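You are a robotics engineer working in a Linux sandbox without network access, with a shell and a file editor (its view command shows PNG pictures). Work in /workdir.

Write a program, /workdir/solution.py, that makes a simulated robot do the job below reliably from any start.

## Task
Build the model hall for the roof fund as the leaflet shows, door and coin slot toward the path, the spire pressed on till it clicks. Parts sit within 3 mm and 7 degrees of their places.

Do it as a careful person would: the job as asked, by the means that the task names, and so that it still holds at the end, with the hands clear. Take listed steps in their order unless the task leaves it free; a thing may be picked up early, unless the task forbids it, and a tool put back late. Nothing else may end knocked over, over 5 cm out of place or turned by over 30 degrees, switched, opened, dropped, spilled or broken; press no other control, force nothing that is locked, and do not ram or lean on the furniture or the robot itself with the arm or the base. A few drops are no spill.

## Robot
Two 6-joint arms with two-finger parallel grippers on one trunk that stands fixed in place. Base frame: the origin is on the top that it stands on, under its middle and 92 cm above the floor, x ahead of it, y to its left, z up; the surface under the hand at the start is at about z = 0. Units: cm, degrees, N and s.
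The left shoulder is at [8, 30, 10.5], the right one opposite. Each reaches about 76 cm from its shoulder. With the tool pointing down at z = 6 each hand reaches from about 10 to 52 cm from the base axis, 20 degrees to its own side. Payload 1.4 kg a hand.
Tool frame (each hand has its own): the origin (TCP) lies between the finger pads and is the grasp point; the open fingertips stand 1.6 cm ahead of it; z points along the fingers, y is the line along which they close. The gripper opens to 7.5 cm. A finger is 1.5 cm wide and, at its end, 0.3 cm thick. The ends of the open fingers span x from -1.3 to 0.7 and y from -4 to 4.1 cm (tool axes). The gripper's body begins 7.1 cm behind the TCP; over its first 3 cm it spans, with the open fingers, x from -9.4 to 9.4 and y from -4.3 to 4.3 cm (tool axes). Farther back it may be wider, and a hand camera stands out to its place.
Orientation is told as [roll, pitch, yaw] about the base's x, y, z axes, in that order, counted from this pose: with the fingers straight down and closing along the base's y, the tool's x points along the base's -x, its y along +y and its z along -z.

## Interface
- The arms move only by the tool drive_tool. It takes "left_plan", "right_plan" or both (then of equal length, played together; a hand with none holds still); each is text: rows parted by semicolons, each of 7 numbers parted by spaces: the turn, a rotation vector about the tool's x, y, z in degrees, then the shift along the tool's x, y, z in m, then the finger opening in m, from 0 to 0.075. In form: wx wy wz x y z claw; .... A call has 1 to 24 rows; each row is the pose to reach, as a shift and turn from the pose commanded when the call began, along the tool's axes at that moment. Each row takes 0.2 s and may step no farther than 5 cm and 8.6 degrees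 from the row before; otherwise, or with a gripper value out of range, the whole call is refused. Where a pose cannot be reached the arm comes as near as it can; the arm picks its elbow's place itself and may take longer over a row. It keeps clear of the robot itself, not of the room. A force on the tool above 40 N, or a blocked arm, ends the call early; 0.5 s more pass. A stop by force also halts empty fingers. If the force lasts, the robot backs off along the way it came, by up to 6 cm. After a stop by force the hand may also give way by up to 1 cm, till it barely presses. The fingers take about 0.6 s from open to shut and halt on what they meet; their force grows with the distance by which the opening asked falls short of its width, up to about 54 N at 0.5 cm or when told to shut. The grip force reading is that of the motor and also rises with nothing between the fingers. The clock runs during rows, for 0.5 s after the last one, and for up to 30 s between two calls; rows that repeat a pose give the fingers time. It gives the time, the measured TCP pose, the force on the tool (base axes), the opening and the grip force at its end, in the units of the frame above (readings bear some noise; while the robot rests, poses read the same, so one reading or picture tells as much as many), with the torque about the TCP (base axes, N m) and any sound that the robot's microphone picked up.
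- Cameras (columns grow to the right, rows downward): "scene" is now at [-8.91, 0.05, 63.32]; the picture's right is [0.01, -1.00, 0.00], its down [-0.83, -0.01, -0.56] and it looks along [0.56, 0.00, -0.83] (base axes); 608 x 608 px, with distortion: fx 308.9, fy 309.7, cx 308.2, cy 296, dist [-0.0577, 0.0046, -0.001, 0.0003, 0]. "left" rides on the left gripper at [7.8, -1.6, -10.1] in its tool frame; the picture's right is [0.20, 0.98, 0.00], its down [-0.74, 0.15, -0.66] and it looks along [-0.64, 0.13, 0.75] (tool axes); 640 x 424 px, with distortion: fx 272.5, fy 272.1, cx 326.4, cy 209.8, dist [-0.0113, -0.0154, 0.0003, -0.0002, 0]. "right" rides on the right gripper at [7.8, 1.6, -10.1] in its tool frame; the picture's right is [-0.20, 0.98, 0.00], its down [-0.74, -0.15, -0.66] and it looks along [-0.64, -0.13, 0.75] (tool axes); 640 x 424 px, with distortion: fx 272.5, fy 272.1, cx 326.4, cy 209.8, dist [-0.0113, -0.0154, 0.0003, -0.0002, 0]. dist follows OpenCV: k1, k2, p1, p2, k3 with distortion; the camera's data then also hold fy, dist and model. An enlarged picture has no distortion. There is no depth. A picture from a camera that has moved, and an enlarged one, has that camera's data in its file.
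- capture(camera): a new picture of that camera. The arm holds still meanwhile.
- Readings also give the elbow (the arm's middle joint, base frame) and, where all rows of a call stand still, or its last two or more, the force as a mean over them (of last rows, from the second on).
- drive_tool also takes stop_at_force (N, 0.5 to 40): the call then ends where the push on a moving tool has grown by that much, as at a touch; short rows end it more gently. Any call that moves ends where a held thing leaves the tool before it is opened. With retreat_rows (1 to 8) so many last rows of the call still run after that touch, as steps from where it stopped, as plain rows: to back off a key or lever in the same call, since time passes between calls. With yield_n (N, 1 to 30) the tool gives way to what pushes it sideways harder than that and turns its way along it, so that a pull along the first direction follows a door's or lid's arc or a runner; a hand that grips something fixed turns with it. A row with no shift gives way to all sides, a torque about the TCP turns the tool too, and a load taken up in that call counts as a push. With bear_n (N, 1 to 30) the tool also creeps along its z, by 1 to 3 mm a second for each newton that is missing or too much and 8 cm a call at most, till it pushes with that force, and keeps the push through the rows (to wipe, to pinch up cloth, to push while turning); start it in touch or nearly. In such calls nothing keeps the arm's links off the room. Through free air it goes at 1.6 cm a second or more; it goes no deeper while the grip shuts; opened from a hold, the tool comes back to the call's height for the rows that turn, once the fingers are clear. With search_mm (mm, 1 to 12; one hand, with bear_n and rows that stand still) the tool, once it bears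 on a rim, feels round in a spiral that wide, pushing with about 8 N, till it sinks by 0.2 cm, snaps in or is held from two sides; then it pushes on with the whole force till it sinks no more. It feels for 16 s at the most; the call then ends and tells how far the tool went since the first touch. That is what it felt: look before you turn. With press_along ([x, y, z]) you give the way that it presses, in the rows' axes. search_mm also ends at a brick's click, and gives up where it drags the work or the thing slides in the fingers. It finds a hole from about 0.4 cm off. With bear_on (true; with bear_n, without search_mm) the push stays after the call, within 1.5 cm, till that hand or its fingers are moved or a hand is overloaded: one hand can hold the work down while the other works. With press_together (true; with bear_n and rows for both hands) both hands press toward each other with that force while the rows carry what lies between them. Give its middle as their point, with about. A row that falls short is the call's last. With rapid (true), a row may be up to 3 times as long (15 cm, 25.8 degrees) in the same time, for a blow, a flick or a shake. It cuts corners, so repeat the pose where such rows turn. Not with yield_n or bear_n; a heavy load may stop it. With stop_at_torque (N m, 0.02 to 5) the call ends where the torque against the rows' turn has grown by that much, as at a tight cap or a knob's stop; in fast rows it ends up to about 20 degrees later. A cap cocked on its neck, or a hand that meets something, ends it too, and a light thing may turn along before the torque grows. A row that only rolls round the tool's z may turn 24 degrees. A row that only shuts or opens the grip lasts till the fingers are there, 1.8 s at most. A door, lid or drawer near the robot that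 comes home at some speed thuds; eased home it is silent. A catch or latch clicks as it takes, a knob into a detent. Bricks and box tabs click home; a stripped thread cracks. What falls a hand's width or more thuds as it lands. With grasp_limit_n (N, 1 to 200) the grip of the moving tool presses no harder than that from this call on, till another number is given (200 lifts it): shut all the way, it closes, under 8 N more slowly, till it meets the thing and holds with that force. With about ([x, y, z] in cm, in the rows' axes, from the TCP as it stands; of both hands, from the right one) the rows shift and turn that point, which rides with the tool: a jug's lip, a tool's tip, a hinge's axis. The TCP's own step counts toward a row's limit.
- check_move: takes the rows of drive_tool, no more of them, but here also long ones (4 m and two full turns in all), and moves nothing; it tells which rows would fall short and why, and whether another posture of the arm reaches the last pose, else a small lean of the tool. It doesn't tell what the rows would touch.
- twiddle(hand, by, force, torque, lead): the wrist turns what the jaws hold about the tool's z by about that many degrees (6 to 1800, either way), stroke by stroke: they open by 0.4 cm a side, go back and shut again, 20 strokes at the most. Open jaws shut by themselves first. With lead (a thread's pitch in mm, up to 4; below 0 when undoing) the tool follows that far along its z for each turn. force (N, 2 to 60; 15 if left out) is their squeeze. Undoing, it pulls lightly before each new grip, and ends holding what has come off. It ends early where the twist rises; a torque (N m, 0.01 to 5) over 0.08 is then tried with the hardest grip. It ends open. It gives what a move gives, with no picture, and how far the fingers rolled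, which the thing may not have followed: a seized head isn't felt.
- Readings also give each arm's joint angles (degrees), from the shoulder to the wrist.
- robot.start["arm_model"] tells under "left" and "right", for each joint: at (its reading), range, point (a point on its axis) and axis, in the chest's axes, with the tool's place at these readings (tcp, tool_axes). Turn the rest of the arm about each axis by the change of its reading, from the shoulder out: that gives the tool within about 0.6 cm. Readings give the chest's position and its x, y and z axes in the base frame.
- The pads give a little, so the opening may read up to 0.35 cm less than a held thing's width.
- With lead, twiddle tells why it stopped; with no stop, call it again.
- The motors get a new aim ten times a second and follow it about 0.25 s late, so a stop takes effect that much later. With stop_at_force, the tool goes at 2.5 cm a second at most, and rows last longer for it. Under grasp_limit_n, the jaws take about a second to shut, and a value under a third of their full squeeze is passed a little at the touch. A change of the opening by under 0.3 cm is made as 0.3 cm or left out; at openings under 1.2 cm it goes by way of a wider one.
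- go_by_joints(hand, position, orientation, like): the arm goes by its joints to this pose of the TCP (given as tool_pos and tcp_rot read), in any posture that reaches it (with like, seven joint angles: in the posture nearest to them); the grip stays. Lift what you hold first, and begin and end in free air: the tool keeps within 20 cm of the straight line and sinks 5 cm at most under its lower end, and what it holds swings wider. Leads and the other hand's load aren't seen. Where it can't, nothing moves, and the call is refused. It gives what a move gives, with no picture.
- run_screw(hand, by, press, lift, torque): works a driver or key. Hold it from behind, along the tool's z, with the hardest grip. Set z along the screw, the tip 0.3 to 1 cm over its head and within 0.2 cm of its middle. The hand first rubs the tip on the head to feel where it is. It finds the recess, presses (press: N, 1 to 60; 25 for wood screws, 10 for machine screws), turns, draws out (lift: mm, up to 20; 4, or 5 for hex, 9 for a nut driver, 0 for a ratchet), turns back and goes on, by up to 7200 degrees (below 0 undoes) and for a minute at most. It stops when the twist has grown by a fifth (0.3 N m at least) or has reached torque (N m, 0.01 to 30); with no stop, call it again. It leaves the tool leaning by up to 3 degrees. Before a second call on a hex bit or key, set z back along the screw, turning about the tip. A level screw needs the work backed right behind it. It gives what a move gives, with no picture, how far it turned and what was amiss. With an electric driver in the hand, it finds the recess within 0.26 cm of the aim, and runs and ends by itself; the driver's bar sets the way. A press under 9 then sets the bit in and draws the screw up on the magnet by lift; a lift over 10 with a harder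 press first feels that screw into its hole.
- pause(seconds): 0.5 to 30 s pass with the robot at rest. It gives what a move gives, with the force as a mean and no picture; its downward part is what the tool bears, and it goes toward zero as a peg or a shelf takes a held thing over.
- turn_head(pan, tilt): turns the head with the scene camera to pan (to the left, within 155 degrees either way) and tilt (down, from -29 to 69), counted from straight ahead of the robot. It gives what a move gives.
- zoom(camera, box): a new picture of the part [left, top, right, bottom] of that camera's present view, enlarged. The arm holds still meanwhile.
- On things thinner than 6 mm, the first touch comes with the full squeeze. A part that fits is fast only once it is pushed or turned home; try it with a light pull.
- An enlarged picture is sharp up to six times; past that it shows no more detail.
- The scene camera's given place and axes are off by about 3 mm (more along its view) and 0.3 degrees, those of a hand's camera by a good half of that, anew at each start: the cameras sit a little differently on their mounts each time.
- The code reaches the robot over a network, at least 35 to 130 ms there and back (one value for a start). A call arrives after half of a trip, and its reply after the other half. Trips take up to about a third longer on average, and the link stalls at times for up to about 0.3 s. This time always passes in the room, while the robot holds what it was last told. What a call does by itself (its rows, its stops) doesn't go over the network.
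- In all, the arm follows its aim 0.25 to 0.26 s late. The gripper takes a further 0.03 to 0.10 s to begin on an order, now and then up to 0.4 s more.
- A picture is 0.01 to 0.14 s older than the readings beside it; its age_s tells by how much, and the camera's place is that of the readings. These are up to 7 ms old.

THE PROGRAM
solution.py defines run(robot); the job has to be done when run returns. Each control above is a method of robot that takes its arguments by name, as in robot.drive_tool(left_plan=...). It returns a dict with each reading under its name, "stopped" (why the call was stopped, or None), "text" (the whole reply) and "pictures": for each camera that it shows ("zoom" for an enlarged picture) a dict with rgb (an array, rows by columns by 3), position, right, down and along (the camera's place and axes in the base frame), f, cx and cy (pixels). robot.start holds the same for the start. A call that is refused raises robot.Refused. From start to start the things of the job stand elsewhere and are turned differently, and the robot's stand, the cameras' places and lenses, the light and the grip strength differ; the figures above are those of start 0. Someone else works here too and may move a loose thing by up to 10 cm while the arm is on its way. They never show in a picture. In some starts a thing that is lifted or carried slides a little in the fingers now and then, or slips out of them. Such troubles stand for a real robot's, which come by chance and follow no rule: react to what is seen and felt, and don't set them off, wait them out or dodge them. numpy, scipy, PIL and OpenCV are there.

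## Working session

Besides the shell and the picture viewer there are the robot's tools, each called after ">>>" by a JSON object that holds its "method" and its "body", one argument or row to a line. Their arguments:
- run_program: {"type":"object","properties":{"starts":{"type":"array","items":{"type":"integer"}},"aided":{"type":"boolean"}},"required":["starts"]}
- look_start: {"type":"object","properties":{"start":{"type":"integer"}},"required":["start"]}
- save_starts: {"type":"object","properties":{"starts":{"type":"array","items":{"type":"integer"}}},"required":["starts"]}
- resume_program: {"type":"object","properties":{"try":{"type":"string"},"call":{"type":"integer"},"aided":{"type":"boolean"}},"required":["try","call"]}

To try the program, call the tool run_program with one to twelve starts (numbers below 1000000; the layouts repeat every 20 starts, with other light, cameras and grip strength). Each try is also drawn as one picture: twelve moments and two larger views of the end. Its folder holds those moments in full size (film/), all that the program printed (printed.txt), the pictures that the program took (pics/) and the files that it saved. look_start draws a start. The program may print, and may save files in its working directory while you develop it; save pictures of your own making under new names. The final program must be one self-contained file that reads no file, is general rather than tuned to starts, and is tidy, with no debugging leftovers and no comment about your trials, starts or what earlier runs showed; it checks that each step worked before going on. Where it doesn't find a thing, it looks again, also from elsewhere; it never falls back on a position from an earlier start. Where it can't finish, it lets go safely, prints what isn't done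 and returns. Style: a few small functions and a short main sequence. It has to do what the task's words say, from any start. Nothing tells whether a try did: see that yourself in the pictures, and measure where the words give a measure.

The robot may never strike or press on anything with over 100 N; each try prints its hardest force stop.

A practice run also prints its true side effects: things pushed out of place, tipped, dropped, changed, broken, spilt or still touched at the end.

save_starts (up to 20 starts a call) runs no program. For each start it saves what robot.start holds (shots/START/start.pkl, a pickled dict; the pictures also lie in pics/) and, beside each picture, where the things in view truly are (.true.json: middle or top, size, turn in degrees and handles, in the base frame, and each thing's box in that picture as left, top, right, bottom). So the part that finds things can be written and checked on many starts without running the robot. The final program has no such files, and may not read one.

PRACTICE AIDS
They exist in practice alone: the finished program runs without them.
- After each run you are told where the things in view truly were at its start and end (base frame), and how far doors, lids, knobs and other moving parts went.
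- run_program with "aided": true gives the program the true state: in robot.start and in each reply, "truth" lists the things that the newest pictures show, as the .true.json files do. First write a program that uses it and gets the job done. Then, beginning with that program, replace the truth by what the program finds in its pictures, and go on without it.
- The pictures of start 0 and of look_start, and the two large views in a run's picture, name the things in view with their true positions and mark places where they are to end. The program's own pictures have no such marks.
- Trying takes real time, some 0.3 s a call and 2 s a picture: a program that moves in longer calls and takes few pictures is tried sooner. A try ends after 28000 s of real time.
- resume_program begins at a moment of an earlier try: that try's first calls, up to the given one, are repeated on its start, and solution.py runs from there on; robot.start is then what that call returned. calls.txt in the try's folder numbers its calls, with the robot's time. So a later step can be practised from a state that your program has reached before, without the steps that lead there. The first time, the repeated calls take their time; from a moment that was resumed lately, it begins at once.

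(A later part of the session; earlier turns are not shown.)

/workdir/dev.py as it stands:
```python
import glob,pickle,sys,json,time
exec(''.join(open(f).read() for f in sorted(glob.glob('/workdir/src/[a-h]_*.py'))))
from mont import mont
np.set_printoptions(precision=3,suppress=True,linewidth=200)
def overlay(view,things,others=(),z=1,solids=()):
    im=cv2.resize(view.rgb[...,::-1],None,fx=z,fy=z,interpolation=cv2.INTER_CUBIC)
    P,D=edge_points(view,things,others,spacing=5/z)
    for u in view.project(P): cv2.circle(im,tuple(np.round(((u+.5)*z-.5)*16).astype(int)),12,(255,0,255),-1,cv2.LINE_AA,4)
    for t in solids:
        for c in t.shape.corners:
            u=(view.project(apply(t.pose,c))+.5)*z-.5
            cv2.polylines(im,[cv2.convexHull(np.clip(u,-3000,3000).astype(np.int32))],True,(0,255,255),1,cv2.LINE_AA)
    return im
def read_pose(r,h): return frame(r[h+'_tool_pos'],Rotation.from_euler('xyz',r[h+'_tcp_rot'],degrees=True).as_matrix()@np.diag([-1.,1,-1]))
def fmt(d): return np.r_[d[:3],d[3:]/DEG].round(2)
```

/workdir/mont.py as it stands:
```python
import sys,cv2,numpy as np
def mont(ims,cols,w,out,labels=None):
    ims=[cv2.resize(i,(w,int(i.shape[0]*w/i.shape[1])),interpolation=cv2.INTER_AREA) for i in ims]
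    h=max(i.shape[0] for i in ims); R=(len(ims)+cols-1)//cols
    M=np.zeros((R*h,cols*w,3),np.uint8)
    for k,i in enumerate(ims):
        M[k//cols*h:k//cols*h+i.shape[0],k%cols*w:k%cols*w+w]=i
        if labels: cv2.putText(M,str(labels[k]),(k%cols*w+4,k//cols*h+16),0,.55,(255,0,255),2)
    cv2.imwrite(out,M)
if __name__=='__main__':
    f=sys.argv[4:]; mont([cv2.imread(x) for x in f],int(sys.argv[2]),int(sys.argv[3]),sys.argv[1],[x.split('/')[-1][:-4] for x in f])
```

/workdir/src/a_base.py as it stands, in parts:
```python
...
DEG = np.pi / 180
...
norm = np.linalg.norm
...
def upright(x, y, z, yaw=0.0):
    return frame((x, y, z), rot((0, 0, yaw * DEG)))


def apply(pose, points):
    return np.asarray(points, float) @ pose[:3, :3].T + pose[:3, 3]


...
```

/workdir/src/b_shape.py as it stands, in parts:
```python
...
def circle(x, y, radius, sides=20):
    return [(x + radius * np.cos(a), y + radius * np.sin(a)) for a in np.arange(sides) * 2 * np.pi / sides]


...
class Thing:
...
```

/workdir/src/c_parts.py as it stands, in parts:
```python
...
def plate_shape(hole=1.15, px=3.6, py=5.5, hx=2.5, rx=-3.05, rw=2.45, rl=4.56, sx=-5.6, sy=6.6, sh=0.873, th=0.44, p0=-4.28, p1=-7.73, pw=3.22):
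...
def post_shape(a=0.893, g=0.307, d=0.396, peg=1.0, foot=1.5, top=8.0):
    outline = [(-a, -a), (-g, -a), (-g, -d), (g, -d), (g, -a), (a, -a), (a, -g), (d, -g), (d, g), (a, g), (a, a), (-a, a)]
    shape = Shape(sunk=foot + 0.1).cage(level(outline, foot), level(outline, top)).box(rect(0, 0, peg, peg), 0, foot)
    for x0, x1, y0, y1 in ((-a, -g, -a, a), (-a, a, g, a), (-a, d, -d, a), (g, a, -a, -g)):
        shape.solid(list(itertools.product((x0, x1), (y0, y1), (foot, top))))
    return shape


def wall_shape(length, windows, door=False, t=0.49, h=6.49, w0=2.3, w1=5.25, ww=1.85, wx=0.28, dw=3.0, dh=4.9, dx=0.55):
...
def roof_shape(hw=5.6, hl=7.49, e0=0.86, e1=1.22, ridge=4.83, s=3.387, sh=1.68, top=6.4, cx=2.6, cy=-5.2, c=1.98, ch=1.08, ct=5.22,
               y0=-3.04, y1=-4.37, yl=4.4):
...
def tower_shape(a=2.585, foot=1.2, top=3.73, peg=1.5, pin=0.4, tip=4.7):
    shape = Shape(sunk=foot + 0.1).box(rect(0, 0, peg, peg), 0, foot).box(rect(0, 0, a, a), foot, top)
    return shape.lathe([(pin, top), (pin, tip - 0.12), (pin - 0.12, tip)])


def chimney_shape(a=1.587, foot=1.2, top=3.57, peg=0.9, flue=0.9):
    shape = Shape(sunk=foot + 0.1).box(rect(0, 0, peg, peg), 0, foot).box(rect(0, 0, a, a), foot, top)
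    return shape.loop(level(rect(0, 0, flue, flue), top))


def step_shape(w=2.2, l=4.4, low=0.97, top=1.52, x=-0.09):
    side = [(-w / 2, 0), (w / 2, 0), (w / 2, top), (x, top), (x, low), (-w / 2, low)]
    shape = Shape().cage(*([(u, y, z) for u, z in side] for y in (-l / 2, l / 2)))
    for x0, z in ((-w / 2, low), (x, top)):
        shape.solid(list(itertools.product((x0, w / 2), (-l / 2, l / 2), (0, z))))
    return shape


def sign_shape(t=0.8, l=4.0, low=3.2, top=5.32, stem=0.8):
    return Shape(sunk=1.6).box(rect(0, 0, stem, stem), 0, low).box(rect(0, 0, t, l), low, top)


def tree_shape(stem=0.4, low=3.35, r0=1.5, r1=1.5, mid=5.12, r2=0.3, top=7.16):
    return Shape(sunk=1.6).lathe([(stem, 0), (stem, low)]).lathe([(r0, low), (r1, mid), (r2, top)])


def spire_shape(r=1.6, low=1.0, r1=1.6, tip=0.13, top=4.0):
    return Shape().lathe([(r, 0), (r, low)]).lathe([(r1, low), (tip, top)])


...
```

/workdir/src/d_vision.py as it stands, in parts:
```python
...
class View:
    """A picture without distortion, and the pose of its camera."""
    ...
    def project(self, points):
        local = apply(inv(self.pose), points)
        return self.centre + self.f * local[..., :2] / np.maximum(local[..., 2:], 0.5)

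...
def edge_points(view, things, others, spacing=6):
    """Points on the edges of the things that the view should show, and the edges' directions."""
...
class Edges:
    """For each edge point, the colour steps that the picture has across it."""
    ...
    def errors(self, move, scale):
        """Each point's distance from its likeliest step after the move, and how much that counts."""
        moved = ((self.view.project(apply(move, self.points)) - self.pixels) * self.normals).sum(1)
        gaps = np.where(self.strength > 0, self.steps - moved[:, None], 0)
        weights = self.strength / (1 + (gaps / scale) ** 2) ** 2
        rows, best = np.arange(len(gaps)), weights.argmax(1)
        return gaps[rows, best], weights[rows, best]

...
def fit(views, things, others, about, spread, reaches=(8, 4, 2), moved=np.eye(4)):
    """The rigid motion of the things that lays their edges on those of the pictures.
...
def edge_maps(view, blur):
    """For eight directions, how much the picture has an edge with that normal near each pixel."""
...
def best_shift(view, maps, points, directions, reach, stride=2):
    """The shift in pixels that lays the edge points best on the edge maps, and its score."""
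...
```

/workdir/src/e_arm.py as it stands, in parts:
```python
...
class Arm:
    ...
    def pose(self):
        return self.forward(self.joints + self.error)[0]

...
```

>>> {"method": "run_program", "body": {
  "starts": [1,4,9,11]
}}

```text
start 1: the program ran to its end; ended at 6 s after 10 calls; force stops 0; side effects: none; picture: runs/008_start1/film.png
truly, at the start (base frame, cm): corner post middle [23.8, -19.8, 6.0], turned -90.0 degrees; corner post middle [23.8, -25.3, 6.0], turned -90.0 degrees; corner post middle [29.3, -19.8, 6.0], turned -90.0 degrees; corner post middle [29.3, -25.3, 6.0], turned -90.0 degrees; door wall middle [23.8, 15.2, 5.3], turned -90.0 degrees; long window wall middle [29.8, 15.2, 5.3], turned -90.0 degrees; short window wall middle [35.8, 11.2, 5.3], turned -90.0 degrees; short window wall middle [35.8, 20.7, 5.3], turned -90.0 degrees; model roof middle [44.3, -25.3, 5.2], turned -90.0 degrees; bell tower middle [45.8, 21.2, 4.4], turned -90.0 degrees; chimney middle [45.8, 9.2, 3.8], turned -90.0 degrees; door step middle [45.8, 1.2, 2.8], turned -90.0 degrees; lawn sign middle [23.8, -31.8, 4.7], turned -90.0 degrees; model tree middle [30.3, -31.8, 5.6], turned -90.0 degrees; spire middle [45.8, 15.2, 4.0], turned -90.0 degrees; measuring cup middle [33.9, 38.0, 3.0], turned 110.0 degrees
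truly, at the end (base frame, cm): corner post middle [23.8, -19.8, 6.0], turned -90.0 degrees; corner post middle [23.8, -25.3, 6.0], turned -90.0 degrees; corner post middle [29.3, -19.8, 6.0], turned -90.0 degrees; corner post middle [29.3, -25.3, 6.0], turned -90.0 degrees; door wall middle [23.8, 15.2, 5.3], turned -90.0 degrees; long window wall middle [29.8, 15.2, 5.3], turned -90.0 degrees; short window wall middle [35.8, 11.2, 5.3], turned -90.0 degrees; short window wall middle [35.8, 20.7, 5.3], turned -90.0 degrees; model roof middle [44.3, -25.3, 5.2], turned -90.0 degrees; bell tower middle [45.8, 21.2, 4.4], turned -90.0 degrees; chimney middle [45.8, 9.2, 3.8], turned -90.0 degrees; door step middle [45.8, 1.2, 2.8], turned -90.0 degrees; lawn sign middle [23.8, -31.8, 4.7], turned -90.0 degrees; model tree middle [30.3, -31.8, 5.6], turned -90.0 degrees; spire middle [45.8, 15.2, 4.0], turned -90.0 degrees; measuring cup middle [33.9, 38.0, 3.0], turned 110.0 degrees
t: 2.1
left_tool_pos: [33.89, 42.97, 32.13]
left_tcp_rot: [-0.6, -50.5, 26.3]
left_contact_force: [0.1, -2.2, 5.7]
left_torque: [-0.04, 0.06, 0.07]
left_width: 7.49
left_grip_force: 0.1
left_joint angles: [-24.8, -16.0, 0.0, 83.5, 62.1, 90.5, 0.9]
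left_elbow: [1.21, 27.79, 35.9]
right_tool_pos: [39.9, -29.33, 12.12]
right_tcp_rot: [0.8, 1.0, -0.3]
right_contact_force: [0.7, 0.4, -0.3]
right_torque: [0.01, 0.01, -0.04]
right_width: 7.49
right_grip_force: 0.0
right_joint angles: [0.6, 25.9, 0.0, 73.7, 81.4, 89.1, 0.9]
right_elbow: [19.49, -29.91, 34.18]
chest position: [0.01, -0.01, 10.51]
chest axes: [[1.0, 0.0001, 0.0], [-0.0001, 1.0, 0.0], [0.0, 0.0, 1.0]]
head pan, tilt: [-11.1, 45.5]
t: 4.3
left_tool_pos: [34.25, 43.21, 31.56]
left_tcp_rot: [-0.5, -49.9, 26.1]
left_contact_force: [0.1, -1.0, 2.7]
left_torque: [-0.08, 0.11, 0.1]
left_width: 7.49
left_grip_force: 0.0
left_joint angles: [-24.9, -15.4, 0.0, 84.2, 61.3, 90.5, 0.8]
left_elbow: [1.51, 27.9, 35.99]
right_tool_pos: [33.79, -42.98, 32.07]
right_tcp_rot: [0.2, -50.0, -25.8]
right_contact_force: [-1.0, 1.1, 4.8]
right_torque: [0.07, 0.07, -0.07]
right_width: 7.49
right_grip_force: 0.1
right_joint angles: [-24.9, -15.8, 0.0, 83.1, 62.6, 90.5, 0.6]
right_elbow: [1.29, -27.81, 35.91]
chest position: [0.01, -0.01, 10.51]
chest axes: [[1.0, -0.0001, 0.0], [0.0001, 1.0, 0.0], [0.0, 0.0, 1.0]]
head pan, tilt: [-11.1, 45.5]

start 4: the program ran to its end; ended at 6 s after 10 calls; force stops 0; side effects: none; picture: runs/008_start4/film.png
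truly, at the start (base frame, cm): corner post middle [23.8, -4.8, 6.0], turned -90.0 degrees; corner post middle [23.8, -10.3, 6.0], turned -90.0 degrees; corner post middle [29.3, -4.8, 6.0], turned -90.0 degrees; corner post middle [29.3, -10.3, 6.0], turned -90.0 degrees; door wall middle [23.8, 30.2, 5.3], turned -90.0 degrees; long window wall middle [29.8, 30.2, 5.3], turned -90.0 degrees; short window wall middle [35.8, 26.2, 5.3], turned -90.0 degrees; short window wall middle [35.8, 35.7, 5.3], turned -90.0 degrees; model roof middle [44.3, -10.3, 5.2], turned -90.0 degrees; bell tower middle [45.8, 36.2, 4.4], turned -90.0 degrees; chimney middle [45.8, 24.2, 3.8], turned -90.0 degrees; door step middle [45.8, 16.2, 2.8], turned -90.0 degrees; lawn sign middle [23.8, -16.8, 4.7], turned -90.0 degrees; model tree middle [30.3, -16.8, 5.6], turned -90.0 degrees; spire middle [45.8, 30.2, 4.0], turned -90.0 degrees; dinner bun middle [49.0, -29.5, 2.2]
truly, at the end (base frame, cm): corner post middle [23.8, -4.8, 6.0], turned -90.0 degrees; corner post middle [23.8, -10.3, 6.0], turned -90.0 degrees; corner post middle [29.3, -4.8, 6.0], turned -90.0 degrees; corner post middle [29.3, -10.3, 6.0], turned -90.0 degrees; door wall middle [23.8, 30.2, 5.3], turned -90.0 degrees; long window wall middle [29.8, 30.2, 5.3], turned -90.0 degrees; short window wall middle [35.8, 26.2, 5.3], turned -90.0 degrees; short window wall middle [35.8, 35.7, 5.3], turned -90.0 degrees; model roof middle [44.3, -10.3, 5.2], turned -90.0 degrees; bell tower middle [45.8, 36.2, 4.4], turned -90.0 degrees; chimney middle [45.8, 24.2, 3.8], turned -90.0 degrees; door step middle [45.8, 16.2, 2.8], turned -90.0 degrees; lawn sign middle [23.8, -16.8, 4.7], turned -90.0 degrees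; model tree middle [30.3, -16.8, 5.6], turned -90.0 degrees; spire middle [45.8, 30.2, 4.0], turned -90.0 degrees; measuring cup middle [33.9, 53.0, 3.0], turned 110.0 degrees
t: 2.1
left_tool_pos: [33.91, 43.05, 31.34]
left_tcp_rot: [0.5, -49.2, 25.7]
left_contact_force: [0.0, -2.1, 1.8]
left_torque: [-0.07, 0.05, 0.09]
left_width: 7.49
left_grip_force: 0.0
left_joint angles: [-24.3, -15.7, 0.0, 84.6, 61.9, 91.5, 0.9]
left_elbow: [1.32, 27.9, 35.9]
right_tool_pos: [39.82, -29.38, 12.15]
right_tcp_rot: [0.7, 1.1, -0.5]
right_contact_force: [-0.2, -0.1, -0.1]
right_torque: [0.0, -0.02, -0.03]
right_width: 7.49
right_grip_force: 0.0
right_joint angles: [0.6, 25.9, 0.0, 73.6, 81.5, 89.3, 1.0]
right_elbow: [19.5, -29.9, 34.2]
chest position: [0.01, 0.01, 10.5]
chest axes: [[1.0, 0.0001, 0.0], [-0.0001, 1.0, 0.0], [0.0, 0.0, 1.0]]
head pan, tilt: [14.8, 50.0]
t: 4.2
left_tool_pos: [34.3, 43.07, 31.15]
left_tcp_rot: [-0.5, -49.4, 25.8]
left_contact_force: [-0.8, -2.3, 0.2]
left_torque: [-0.04, 0.1, 0.13]
left_width: 7.49
left_grip_force: 0.1
left_joint angles: [-24.8, -15.5, 0.0, 85.1, 61.0, 90.3, 0.7]
left_elbow: [1.41, 27.9, 35.91]
right_tool_pos: [33.96, -42.88, 32.05]
right_tcp_rot: [0.8, -50.2, -26.1]
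right_contact_force: [-0.1, 1.0, 4.9]
right_torque: [0.1, 0.06, -0.05]
right_width: 7.49
right_grip_force: 0.1
right_joint angles: [-24.7, -16.0, 0.0, 83.5, 62.2, 90.2, 0.9]
right_elbow: [1.18, -27.82, 35.91]
chest position: [0.01, 0.01, 10.5]
chest axes: [[1.0, -0.0001, 0.0], [0.0001, 1.0, 0.0], [0.0, 0.0, 1.0]]
head pan, tilt: [14.8, 50.0]

start 9: the program ran to its end; ended at 6 s after 10 calls; force stops 0; side effects: none; picture: runs/008_start9/film.png
truly, at the start (base frame, cm): corner post middle [18.8, -4.8, 6.0], turned -90.0 degrees; corner post middle [18.8, -10.3, 6.0], turned -90.0 degrees; corner post middle [24.3, -4.8, 6.0], turned -90.0 degrees; corner post middle [24.3, -10.3, 6.0], turned -90.0 degrees; door wall middle [18.8, 30.2, 5.3], turned -90.0 degrees; long window wall middle [24.8, 30.2, 5.3], turned -90.0 degrees; short window wall middle [30.8, 26.2, 5.3], turned -90.0 degrees; short window wall middle [30.8, 35.7, 5.3], turned -90.0 degrees; model roof middle [39.3, -10.3, 5.2], turned -90.0 degrees; bell tower middle [40.8, 36.2, 4.4], turned -90.0 degrees; chimney middle [40.8, 24.2, 3.8], turned -90.0 degrees; door step middle [40.8, 16.2, 2.8], turned -90.0 degrees; lawn sign middle [18.8, -16.8, 4.7], turned -90.0 degrees; model tree middle [25.3, -16.8, 5.6], turned -90.0 degrees; spire middle [40.8, 30.2, 4.0], turned -90.0 degrees; dinner bun middle [44.0, -29.5, 2.2]
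truly, at the end (base frame, cm): corner post middle [18.8, -4.8, 6.0], turned -90.0 degrees; corner post middle [18.8, -10.3, 6.0], turned -90.0 degrees; corner post middle [24.3, -4.8, 6.0], turned -90.0 degrees; corner post middle [24.3, -10.3, 6.0], turned -90.0 degrees; door wall middle [18.8, 30.2, 5.3], turned -90.0 degrees; long window wall middle [24.8, 30.2, 5.3], turned -90.0 degrees; short window wall middle [30.8, 26.2, 5.3], turned -90.0 degrees; short window wall middle [30.8, 35.7, 5.3], turned -90.0 degrees; model roof middle [39.3, -10.3, 5.2], turned -90.0 degrees; bell tower middle [40.8, 36.2, 4.4], turned -90.0 degrees; chimney middle [40.8, 24.2, 3.8], turned -90.0 degrees; door step middle [40.8, 16.2, 2.8], turned -90.0 degrees; lawn sign middle [18.8, -16.8, 4.7], turned -90.0 degrees; model tree middle [25.3, -16.8, 5.6], turned -90.0 degrees; spire middle [40.8, 30.2, 4.0], turned -90.0 degrees; measuring cup middle [28.9, 53.0, 3.0], turned 110.0 degrees
t: 2.2
left_tool_pos: [34.0, 42.84, 32.13]
left_tcp_rot: [-1.0, -50.2, 25.8]
left_contact_force: [-0.9, -1.4, 4.6]
left_torque: [-0.1, 0.06, 0.04]
left_width: 7.5
left_grip_force: 0.0
left_joint angles: [-24.9, -15.7, 0.0, 83.1, 62.4, 89.7, 0.6]
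left_elbow: [1.29, 27.79, 35.92]
right_tool_pos: [39.85, -29.35, 12.07]
right_tcp_rot: [0.9, 1.0, 0.8]
right_contact_force: [-0.5, -0.6, -0.5]
right_torque: [-0.02, 0.0, 0.0]
right_width: 7.5
right_grip_force: 0.1
right_joint angles: [0.7, 25.9, 0.0, 73.8, 81.3, 89.1, -0.1]
right_elbow: [19.5, -29.79, 34.3]
chest position: [0.0, 0.01, 10.51]
chest axes: [[1.0, 0.0001, 0.0], [-0.0001, 1.0, 0.0], [0.0, 0.0, 1.0]]
head pan, tilt: [12.8, 49.0]
t: 4.3
left_tool_pos: [34.39, 43.07, 31.57]
left_tcp_rot: [-1.0, -50.2, 25.8]
left_contact_force: [-0.7, 1.3, 2.8]
left_torque: [-0.05, 0.06, 0.03]
left_width: 7.5
left_grip_force: 0.1
left_joint angles: [-25.0, -15.6, 0.0, 84.5, 60.8, 89.7, 0.6]
left_elbow: [1.38, 27.81, 35.9]
right_tool_pos: [33.82, -42.82, 32.07]
right_tcp_rot: [-0.6, -50.2, -24.0]
right_contact_force: [-0.4, 1.2, 5.1]
right_torque: [0.03, 0.12, 0.02]
right_width: 7.5
right_grip_force: 0.1
right_joint angles: [-24.7, -16.1, 0.0, 83.5, 62.4, 90.1, -0.4]
right_elbow: [1.2, -27.78, 35.91]
chest position: [0.0, 0.01, 10.51]
chest axes: [[1.0, -0.0001, 0.0], [0.0001, 1.0, 0.0], [0.0, 0.0, 1.0]]
head pan, tilt: [12.8, 49.0]

start 11: the program ran to its end; ended at 6 s after 10 calls; force stops 0; side effects: none; picture: runs/008_start11/film.png
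truly, at the start (base frame, cm): corner post middle [18.8, 0.2, 6.0], turned -90.0 degrees; corner post middle [18.8, -5.3, 6.0], turned -90.0 degrees; corner post middle [24.3, 0.2, 6.0], turned -90.0 degrees; corner post middle [24.3, -5.3, 6.0], turned -90.0 degrees; door wall middle [18.8, 35.2, 5.3], turned -90.0 degrees; long window wall middle [24.8, 35.2, 5.3], turned -90.0 degrees; short window wall middle [30.8, 31.2, 5.3], turned -90.0 degrees; short window wall middle [30.8, 40.7, 5.3], turned -90.0 degrees; model roof middle [39.3, -5.3, 5.2], turned -90.0 degrees; bell tower middle [40.8, 41.2, 4.4], turned -90.0 degrees; chimney middle [40.8, 29.2, 3.8], turned -90.0 degrees; door step middle [40.8, 21.2, 2.8], turned -90.0 degrees; lawn sign middle [18.8, -11.8, 4.7], turned -90.0 degrees; model tree middle [25.3, -11.8, 5.6], turned -90.0 degrees; spire middle [40.8, 35.2, 4.0], turned -90.0 degrees; dinner bun middle [44.1, -34.1, 2.4]
truly, at the end (base frame, cm): corner post middle [18.8, 0.2, 6.0], turned -90.0 degrees; corner post middle [18.8, -5.3, 6.0], turned -90.0 degrees; corner post middle [24.3, 0.2, 6.0], turned -90.0 degrees; corner post middle [24.3, -5.3, 6.0], turned -90.0 degrees; door wall middle [18.8, 35.2, 5.3], turned -90.0 degrees; long window wall middle [24.8, 35.2, 5.3], turned -90.0 degrees; short window wall middle [30.8, 31.2, 5.3], turned -90.0 degrees; short window wall middle [30.8, 40.7, 5.3], turned -90.0 degrees; model roof middle [39.3, -5.3, 5.2], turned -90.0 degrees; bell tower middle [40.8, 41.2, 4.4], turned -90.0 degrees; chimney middle [40.8, 29.2, 3.8], turned -90.0 degrees; door step middle [40.8, 21.2, 2.8], turned -90.0 degrees; lawn sign middle [18.8, -11.8, 4.7], turned -90.0 degrees; model tree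 middle [25.3, -11.8, 5.6], turned -90.0 degrees; spire middle [40.8, 35.2, 4.0], turned -90.0 degrees; dinner bun middle [44.1, -34.1, 2.4]
t: 2.2
left_tool_pos: [33.88, 42.84, 32.14]
left_tcp_rot: [-0.5, -50.4, 25.5]
left_contact_force: [-0.6, -1.9, 6.6]
left_torque: [-0.07, 0.1, 0.05]
left_width: 7.49
left_grip_force: 0.1
left_joint angles: [-24.8, -16.0, 0.0, 83.4, 62.3, 90.0, 0.4]
left_elbow: [1.2, 27.8, 35.92]
right_tool_pos: [39.9, -29.22, 12.13]
right_tcp_rot: [0.9, 0.9, -0.4]
right_contact_force: [0.5, 1.3, -0.1]
right_torque: [0.0, -0.02, -0.01]
right_width: 7.49
right_grip_force: 0.1
right_joint angles: [0.7, 25.8, 0.0, 73.8, 81.2, 89.1, 1.1]
right_elbow: [19.51, -29.8, 34.28]
chest position: [0.0, 0.0, 10.51]
chest axes: [[1.0, 0.0001, 0.0], [-0.0001, 1.0, 0.0], [0.0, 0.0, 1.0]]
head pan, tilt: [22.0, 57.6]
t: 4.3
left_tool_pos: [34.3, 43.11, 31.57]
left_tcp_rot: [-0.6, -50.0, 25.6]
left_contact_force: [-0.2, -2.1, 3.6]
left_torque: [-0.05, 0.1, 0.05]
left_width: 7.49
left_grip_force: 0.1
left_joint angles: [-25.0, -15.5, 0.0, 84.3, 61.2, 89.9, 0.4]
left_elbow: [1.41, 27.9, 35.89]
right_tool_pos: [33.85, -42.75, 31.93]
right_tcp_rot: [0.9, -49.8, -25.9]
right_contact_force: [-0.9, 1.2, 4.3]
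right_torque: [0.06, 0.06, -0.01]
right_width: 7.49
right_grip_force: 0.0
right_joint angles: [-24.7, -15.9, 0.0, 83.5, 62.7, 89.9, 0.7]
right_elbow: [1.19, -27.79, 35.89]
chest position: [0.0, 0.0, 10.51]
chest axes: [[1.0, -0.0001, 0.0], [0.0001, 1.0, 0.0], [0.0, 0.0, 1.0]]
head pan, tilt: [22.0, 57.6]
```

```bash
cd /workdir
cat > src/f_find.py <<'E'

# ---------------------------------------------------------------- finding parts in the head camera

# hue (degrees), its tolerance, and the ranges of saturation and of brightness against the board's
COLOURS = {"lawn": (112, 35, (0.22, 1), (0.3, 2)), "leaf": (130, 30, (0.25, 1), (0.1, 0.8)),
           "teal": (172, 20, (0.25, 1), (0.15, 2)), "red": (0, 12, (0.42, 1), (0.25, 2)),
           "orange": (17, 8, (0.58, 1), (0.4, 2)), "yellow": (48, 9, (0.62, 1), (0.55, 2)),
           "slate": (225, 45, (0.08, 0.6), (0.2, 0.85)), "white": (0, 180, (0, 0.24), (0.7, 3)),
           "grey": (0, 180, (0, 0.24), (0.35, 1.15)), "wood": (32, 12, (0.27, 0.75), (0.55, 2))}


def colour_mask(view, name):
    hue, saturation, value = np.moveaxis(cv2.cvtColor(view.image / 255, cv2.COLOR_RGB2HSV), 2, 0)
    wood = (np.abs(hue - 32) < 12) & (saturation > 0.3)
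    value = value / (np.median(value[wood]) if wood.mean() > 0.03 else 0.65)
    middle, tolerance, (low, high), (dark, bright) = COLOURS[name]
    return ((np.abs((hue - middle + 180) % 360 - 180) <= tolerance) & (saturation >= low) & (saturation <= high)
            & (value >= dark) & (value <= bright)).astype(np.float32)


def silhouette(view, thing):
    mask = np.zeros(view.size[::-1], np.uint8)
    for corners in thing.shape.corners:
        if thing.held or corners[:, 2].max() > thing.shape.sunk:
            pixels = view.project(apply(thing.pose, corners))
            cv2.fillConvexPoly(mask, cv2.convexHull(np.round(pixels).astype(np.int32)), 1)
    return mask


def on_plane(view, pixel, z):
    ray = view.ray(pixel)
    return view.pose[:3, 3] + ray * (z - view.pose[2, 3]) / ray[2]


def colour_spots(view, mask, size, count):
    """The pixels about which most of a patch of that size has the colour, and least of its surroundings."""
    density = cv2.GaussianBlur(mask, (0, 0), size / 4) - 0.7 * cv2.GaussianBlur(mask, (0, 0), size)
    spots = []
    while len(spots) < count and density.max() > 0.1:
        row, column = np.unravel_index(density.argmax(), density.shape)
        spots.append(np.array([column, row], float))
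        cv2.circle(density, (int(column), int(row)), int(size * 0.6), 0, -1)
    return spots


def candidates(view, kind, ground, allowed):
    """Standing poses of that kind of part that the view supports, as (score, thing), the best first."""
    shape, colour = KINDS[kind].shape, colour_mask(view, KINDS[kind].colour)
    extent = np.ptp(np.vstack(shape.corners), axis=0)
    scale = view.f / norm(on_plane(view, view.size / 2, ground) - view.pose[:3, 3])
    size = scale * np.sqrt(extent[1] * max(extent[0], 0.7 * extent[2]))
    maps, results = edge_maps(view, 1.3), []
    for spot in colour_spots(view, colour * allowed, size, 14):
        x, y, _ = on_plane(view, spot, ground + 0.6 * extent[2])
        guesses = []
        for yaw in np.arange(0, KINDS[kind].period, 150 / max(extent[1] * scale / 4, 10)):
            thing = Thing(kind, shape, upright(x, y, ground, yaw))
            points, directions = edge_points(view, [thing], [], spacing=max(3, size / 12))
            if len(points) > 12:
                shift, score = best_shift(view, maps, points, directions, int(size * 0.3) + 4)
                middle = np.array([x, y, ground + extent[2] / 2])
                thing.pose[:2, 3] = on_plane(view, view.project(middle) + shift, middle[2])[:2]
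                guesses.append((score, thing))
        for _, thing in sorted(guesses, key=lambda guess: -guess[0])[:3]:
            thing.pose = fit([view], [thing], [], thing.pose, KINDS[kind].standing, (4, 2))[0] @ thing.pose
            filled = colour[silhouette(view, thing) > 0].sum() / (silhouette(view, thing).sum() + 1)
            results.append((agreement([view], [thing], []) * min(1, filled / 0.6), thing))
    return sorted(results, key=lambda result: -result[0])

E
cat >> src/d_vision.py <<'E'

def agreement(views, things, others):
    """How well the pictures show the things' edges where they should be, from 0 to 1."""
    weights = np.concatenate([Edges(view, things, others, 3).errors(np.eye(4), 2.0)[1] for view in views])
    return weights.sum() / (len(weights) + 5)

E
cat >> src/c_parts.py <<'E'

class Kind:
    """period: the turn after which the part looks the same; standing: how freely it stands."""

    def __init__(self, shape, colour, period, lean=0.3):
        self.shape, self.colour, self.period = shape, colour, period
        self.standing = np.array([0.5, 0.5, 0.02, 0.3 * DEG, lean * DEG, 10 * DEG])


KINDS = {
    "plate": Kind(plate_shape(), "lawn", 360),
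    "roof": Kind(roof_shape(), "slate", 360),
    "door wall": Kind(wall_shape(10.1, (-3.1, 3.1), True, ww=1.7), "red", 360, lean=3),
    "long wall": Kind(wall_shape(10.1, (-2.85, 0, 2.85)), "red", 180, lean=2),
    "short wall": Kind(wall_shape(6.3, (0,)), "red", 180, lean=2),
    "post": Kind(post_shape(), "white", 360),
    "tower": Kind(tower_shape(), "white", 90),
    "step": Kind(step_shape(), "grey", 360),
    "chimney": Kind(chimney_shape(), "orange", 90),
    "spire": Kind(spire_shape(), "teal", 1),
    "tree": Kind(tree_shape(), "leaf", 1),
    "sign": Kind(sign_shape(), "yellow", 180),
}

E
cat > tfind.py <<'E'
from dev import *
for st in (1,4,9,11):
    P=pickle.load(open(f'runs/008_start{st}/log.pkl','rb')); v=View(P[-1]); print(st,v.f)
    allT=[]
    for k in KINDS:
        t=time.time(); r=candidates(v,k,2.0,1); out=[]
        for s,th in r:
            if all(norm(th.pose[:2,3]-o.pose[:2,3])>1.5 for _,o in out): out.append((s,th))
        n={'post':4,'short wall':2}.get(k,1); allT+=[o for _,o in out[:n]]
        print(' %-10s %.1fs'%(k,time.time()-t),' '.join('%.2f(%.1f,%.1f,%.0f)'%(s,*o.pose[:2,3],np.arctan2(o.pose[1,0],o.pose[0,0])/DEG) for s,o in out[:n+2]))
    if st==11: cv2.imwrite('pics/m.png',overlay(v,allT,allT,2)[200:900])
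E
python3 tfind.py
```

```text
1 459.5
 plate      0.6s 0.93(28.8,-4.6,0) 0.26(25.4,2.9,-0) 0.23(28.8,-16.9,1)
 roof       0.6s 0.50(43.7,-25.0,-0) 0.22(-4.6,-1.9,-93) 0.20(-3.1,2.4,84)
 door wall  0.4s 0.75(29.3,15.3,180) 0.62(23.6,15.3,-0) 0.37(29.3,18.6,-1)
 long wall  0.3s 0.76(29.3,15.3,-0) 0.56(23.6,15.4,0) 0.38(29.3,18.4,-1)
 short wall 0.3s 0.73(35.2,11.3,0) 0.62(29.3,13.3,-1) 0.61(35.2,20.7,-0) 0.57(23.6,13.4,1)
 post       0.4s 0.75(23.3,-19.6,0) 0.74(23.3,-25.1,-0) 0.71(28.8,-25.1,-1) 0.69(28.8,-19.6,-0) 0.69(80.5,72.0,36) 0.62(97.7,55.9,23)
 tower      0.3s 0.54(31.1,-26.7,54) 0.50(32.3,-20.8,-1) 0.49(25.2,-20.8,60)
 step       0.3s 0.51(30.6,-20.7,-119) 0.50(24.8,-20.3,-121) 0.49(69.5,-10.5,-29)
 chimney    0.2s 0.56(45.0,9.3,1) 0.33(29.4,15.2,27) 0.32(35.6,20.9,-0)
 spire      0.1s 0.76(45.2,15.3,0) 0.20(43.4,15.2,0) 0.09(80.8,-28.8,0)
 tree       0.1s 0.57(29.7,-31.5,0) 0.29(23.6,-4.7,0) 0.22(88.9,15.0,-0)
 sign       0.1s 0.77(23.3,-31.5,2) 0.22(38.3,-24.2,-1) 0.10(39.7,-24.9,136)
4 458.7
 plate      0.6s 0.94(29.2,10.3,-0) 0.20(29.2,-2.2,0) 0.18(26.2,21.2,-173)
 roof       0.5s 0.54(44.1,-10.2,-0) 0.22(-4.6,-1.9,-93) 0.21(-3.0,2.7,-94)
 door wall  0.5s 0.67(29.6,30.3,179) 0.63(24.1,30.4,0) 0.35(30.0,33.7,-1)
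 long wall  0.4s 0.66(29.6,30.2,180) 0.54(24.0,29.9,-1) 0.35(29.8,27.4,-179)
 short wall 0.3s 0.74(35.7,26.2,0) 0.68(35.6,35.6,1) 0.58(29.8,28.3,-2) 0.57(24.0,28.5,0)
 post       0.4s 0.75(23.6,-4.7,0) 0.72(29.1,-10.2,-1) 0.71(23.6,-10.2,-0) 0.65(108.7,71.6,31) 0.63(100.9,66.9,25) 0.63(89.7,60.2,31)
 tower      0.3s 0.60(47.1,-10.3,-2) 0.48(26.5,-10.4,13) 0.46(32.0,-11.3,-3)
 step       0.3s 0.53(24.5,-10.5,77) 0.48(70.3,6.7,-29) 0.47(-7.3,-24.8,180)
 chimney    0.2s 0.48(45.5,24.1,1) 0.45(30.9,26.8,31) 0.30(30.6,28.9,60)
 spire      0.1s 0.79(45.7,30.3,0) 0.17(43.8,29.8,0) 0.09(81.8,-10.4,-0)
 tree       0.1s 0.48(30.1,-16.6,-0) 0.35(24.5,9.1,0) 0.31(86.7,35.6,-0)
 sign       0.1s 0.76(23.6,-16.6,1) 0.18(38.7,-9.8,-0)
9 459.4
 plate      0.6s 0.90(24.4,10.5,-0) 0.20(21.8,22.0,-0) 0.19(17.0,10.6,-1)
 roof       0.5s 0.28(39.6,-10.2,-0) 0.23(-3.1,2.5,-97) 0.22(-3.1,-2.1,-82)
 door wall  0.4s 0.56(19.2,30.8,0) 0.55(24.9,30.7,-180) 0.37(19.2,32.4,0)
 long wall  0.3s 0.57(24.9,30.7,0) 0.57(19.2,30.9,0) 0.35(30.8,28.6,4)
 short wall 0.3s 0.74(31.0,26.6,0) 0.70(31.0,36.3,0) 0.48(25.0,28.7,-1) 0.48(25.0,32.8,-1)
 post       0.4s 0.74(18.9,-4.7,1) 0.74(24.5,-10.3,0) 0.73(18.9,-10.2,1) 0.72(24.4,-4.7,1) 0.62(105.3,71.9,31) 0.61(93.6,64.7,31)
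 tower      0.3s 0.58(41.6,-10.2,80) 0.46(21.2,-11.5,-4) 0.45(26.4,-11.0,72)
 step       0.3s 0.80(41.2,16.5,-0) 0.51(20.8,-5.1,83) 0.49(20.5,-10.8,73)
 chimney    0.2s 0.60(41.2,24.7,0) 0.46(25.6,27.0,42) 0.29(32.2,29.8,43)
 spire      0.1s 0.80(41.2,30.7,0) 0.18(39.5,30.5,-0) 0.10(77.2,-8.9,0)
 tree       0.1s 0.52(25.4,-16.8,-0) 0.30(20.0,9.3,-0) 0.25(85.7,36.9,-0)
 sign       0.2s 0.77(18.9,-16.8,0) 0.30(34.3,-9.8,-1)
11 459.4
 plate      0.6s 0.93(24.4,15.0,-0) 0.28(21.3,19.2,0) 0.27(21.3,10.2,-0)
 roof       0.3s 0.14(-3.0,2.2,-96) 0.14(-2.9,-2.6,-83) 0.13(-4.5,2.7,-80)
 door wall  0.4s 0.48(19.4,35.2,-0) 0.40(25.0,35.0,-1) 0.31(19.4,36.7,-0)
 long wall  0.3s 0.40(19.3,34.8,176) 0.39(25.0,34.9,-0) 0.32(19.4,36.7,-1)
 short wall 0.3s 0.53(31.0,31.0,-1) 0.51(31.2,40.5,-1) 0.38(25.0,33.0,-2) 0.37(19.4,37.4,-3)
 post       0.4s 0.64(109.7,77.0,32) 0.61(99.6,70.6,32) 0.60(90.5,64.7,32) 0.60(101.5,71.7,32) 0.60(80.8,58.5,32) 0.59(79.4,57.6,32)
 tower      0.3s 0.32(38.2,-18.0,73) 0.28(40.9,-18.6,15) 0.28(21.4,-0.3,-1)
 step       0.3s 0.71(41.0,20.9,-1) 0.53(59.1,4.5,8) 0.42(8.1,35.5,-154)
 chimney    0.2s 0.59(41.0,28.9,1) 0.49(25.7,31.4,43) 0.40(32.6,30.1,48)
 spire      0.1s 0.71(41.1,34.9,-0) 0.00(36.3,33.7,0)
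 tree       0.1s 0.34(37.7,32.5,0) 0.33(25.3,-12.1,0)
 sign       0.1s 0.72(18.8,-12.1,0)
```

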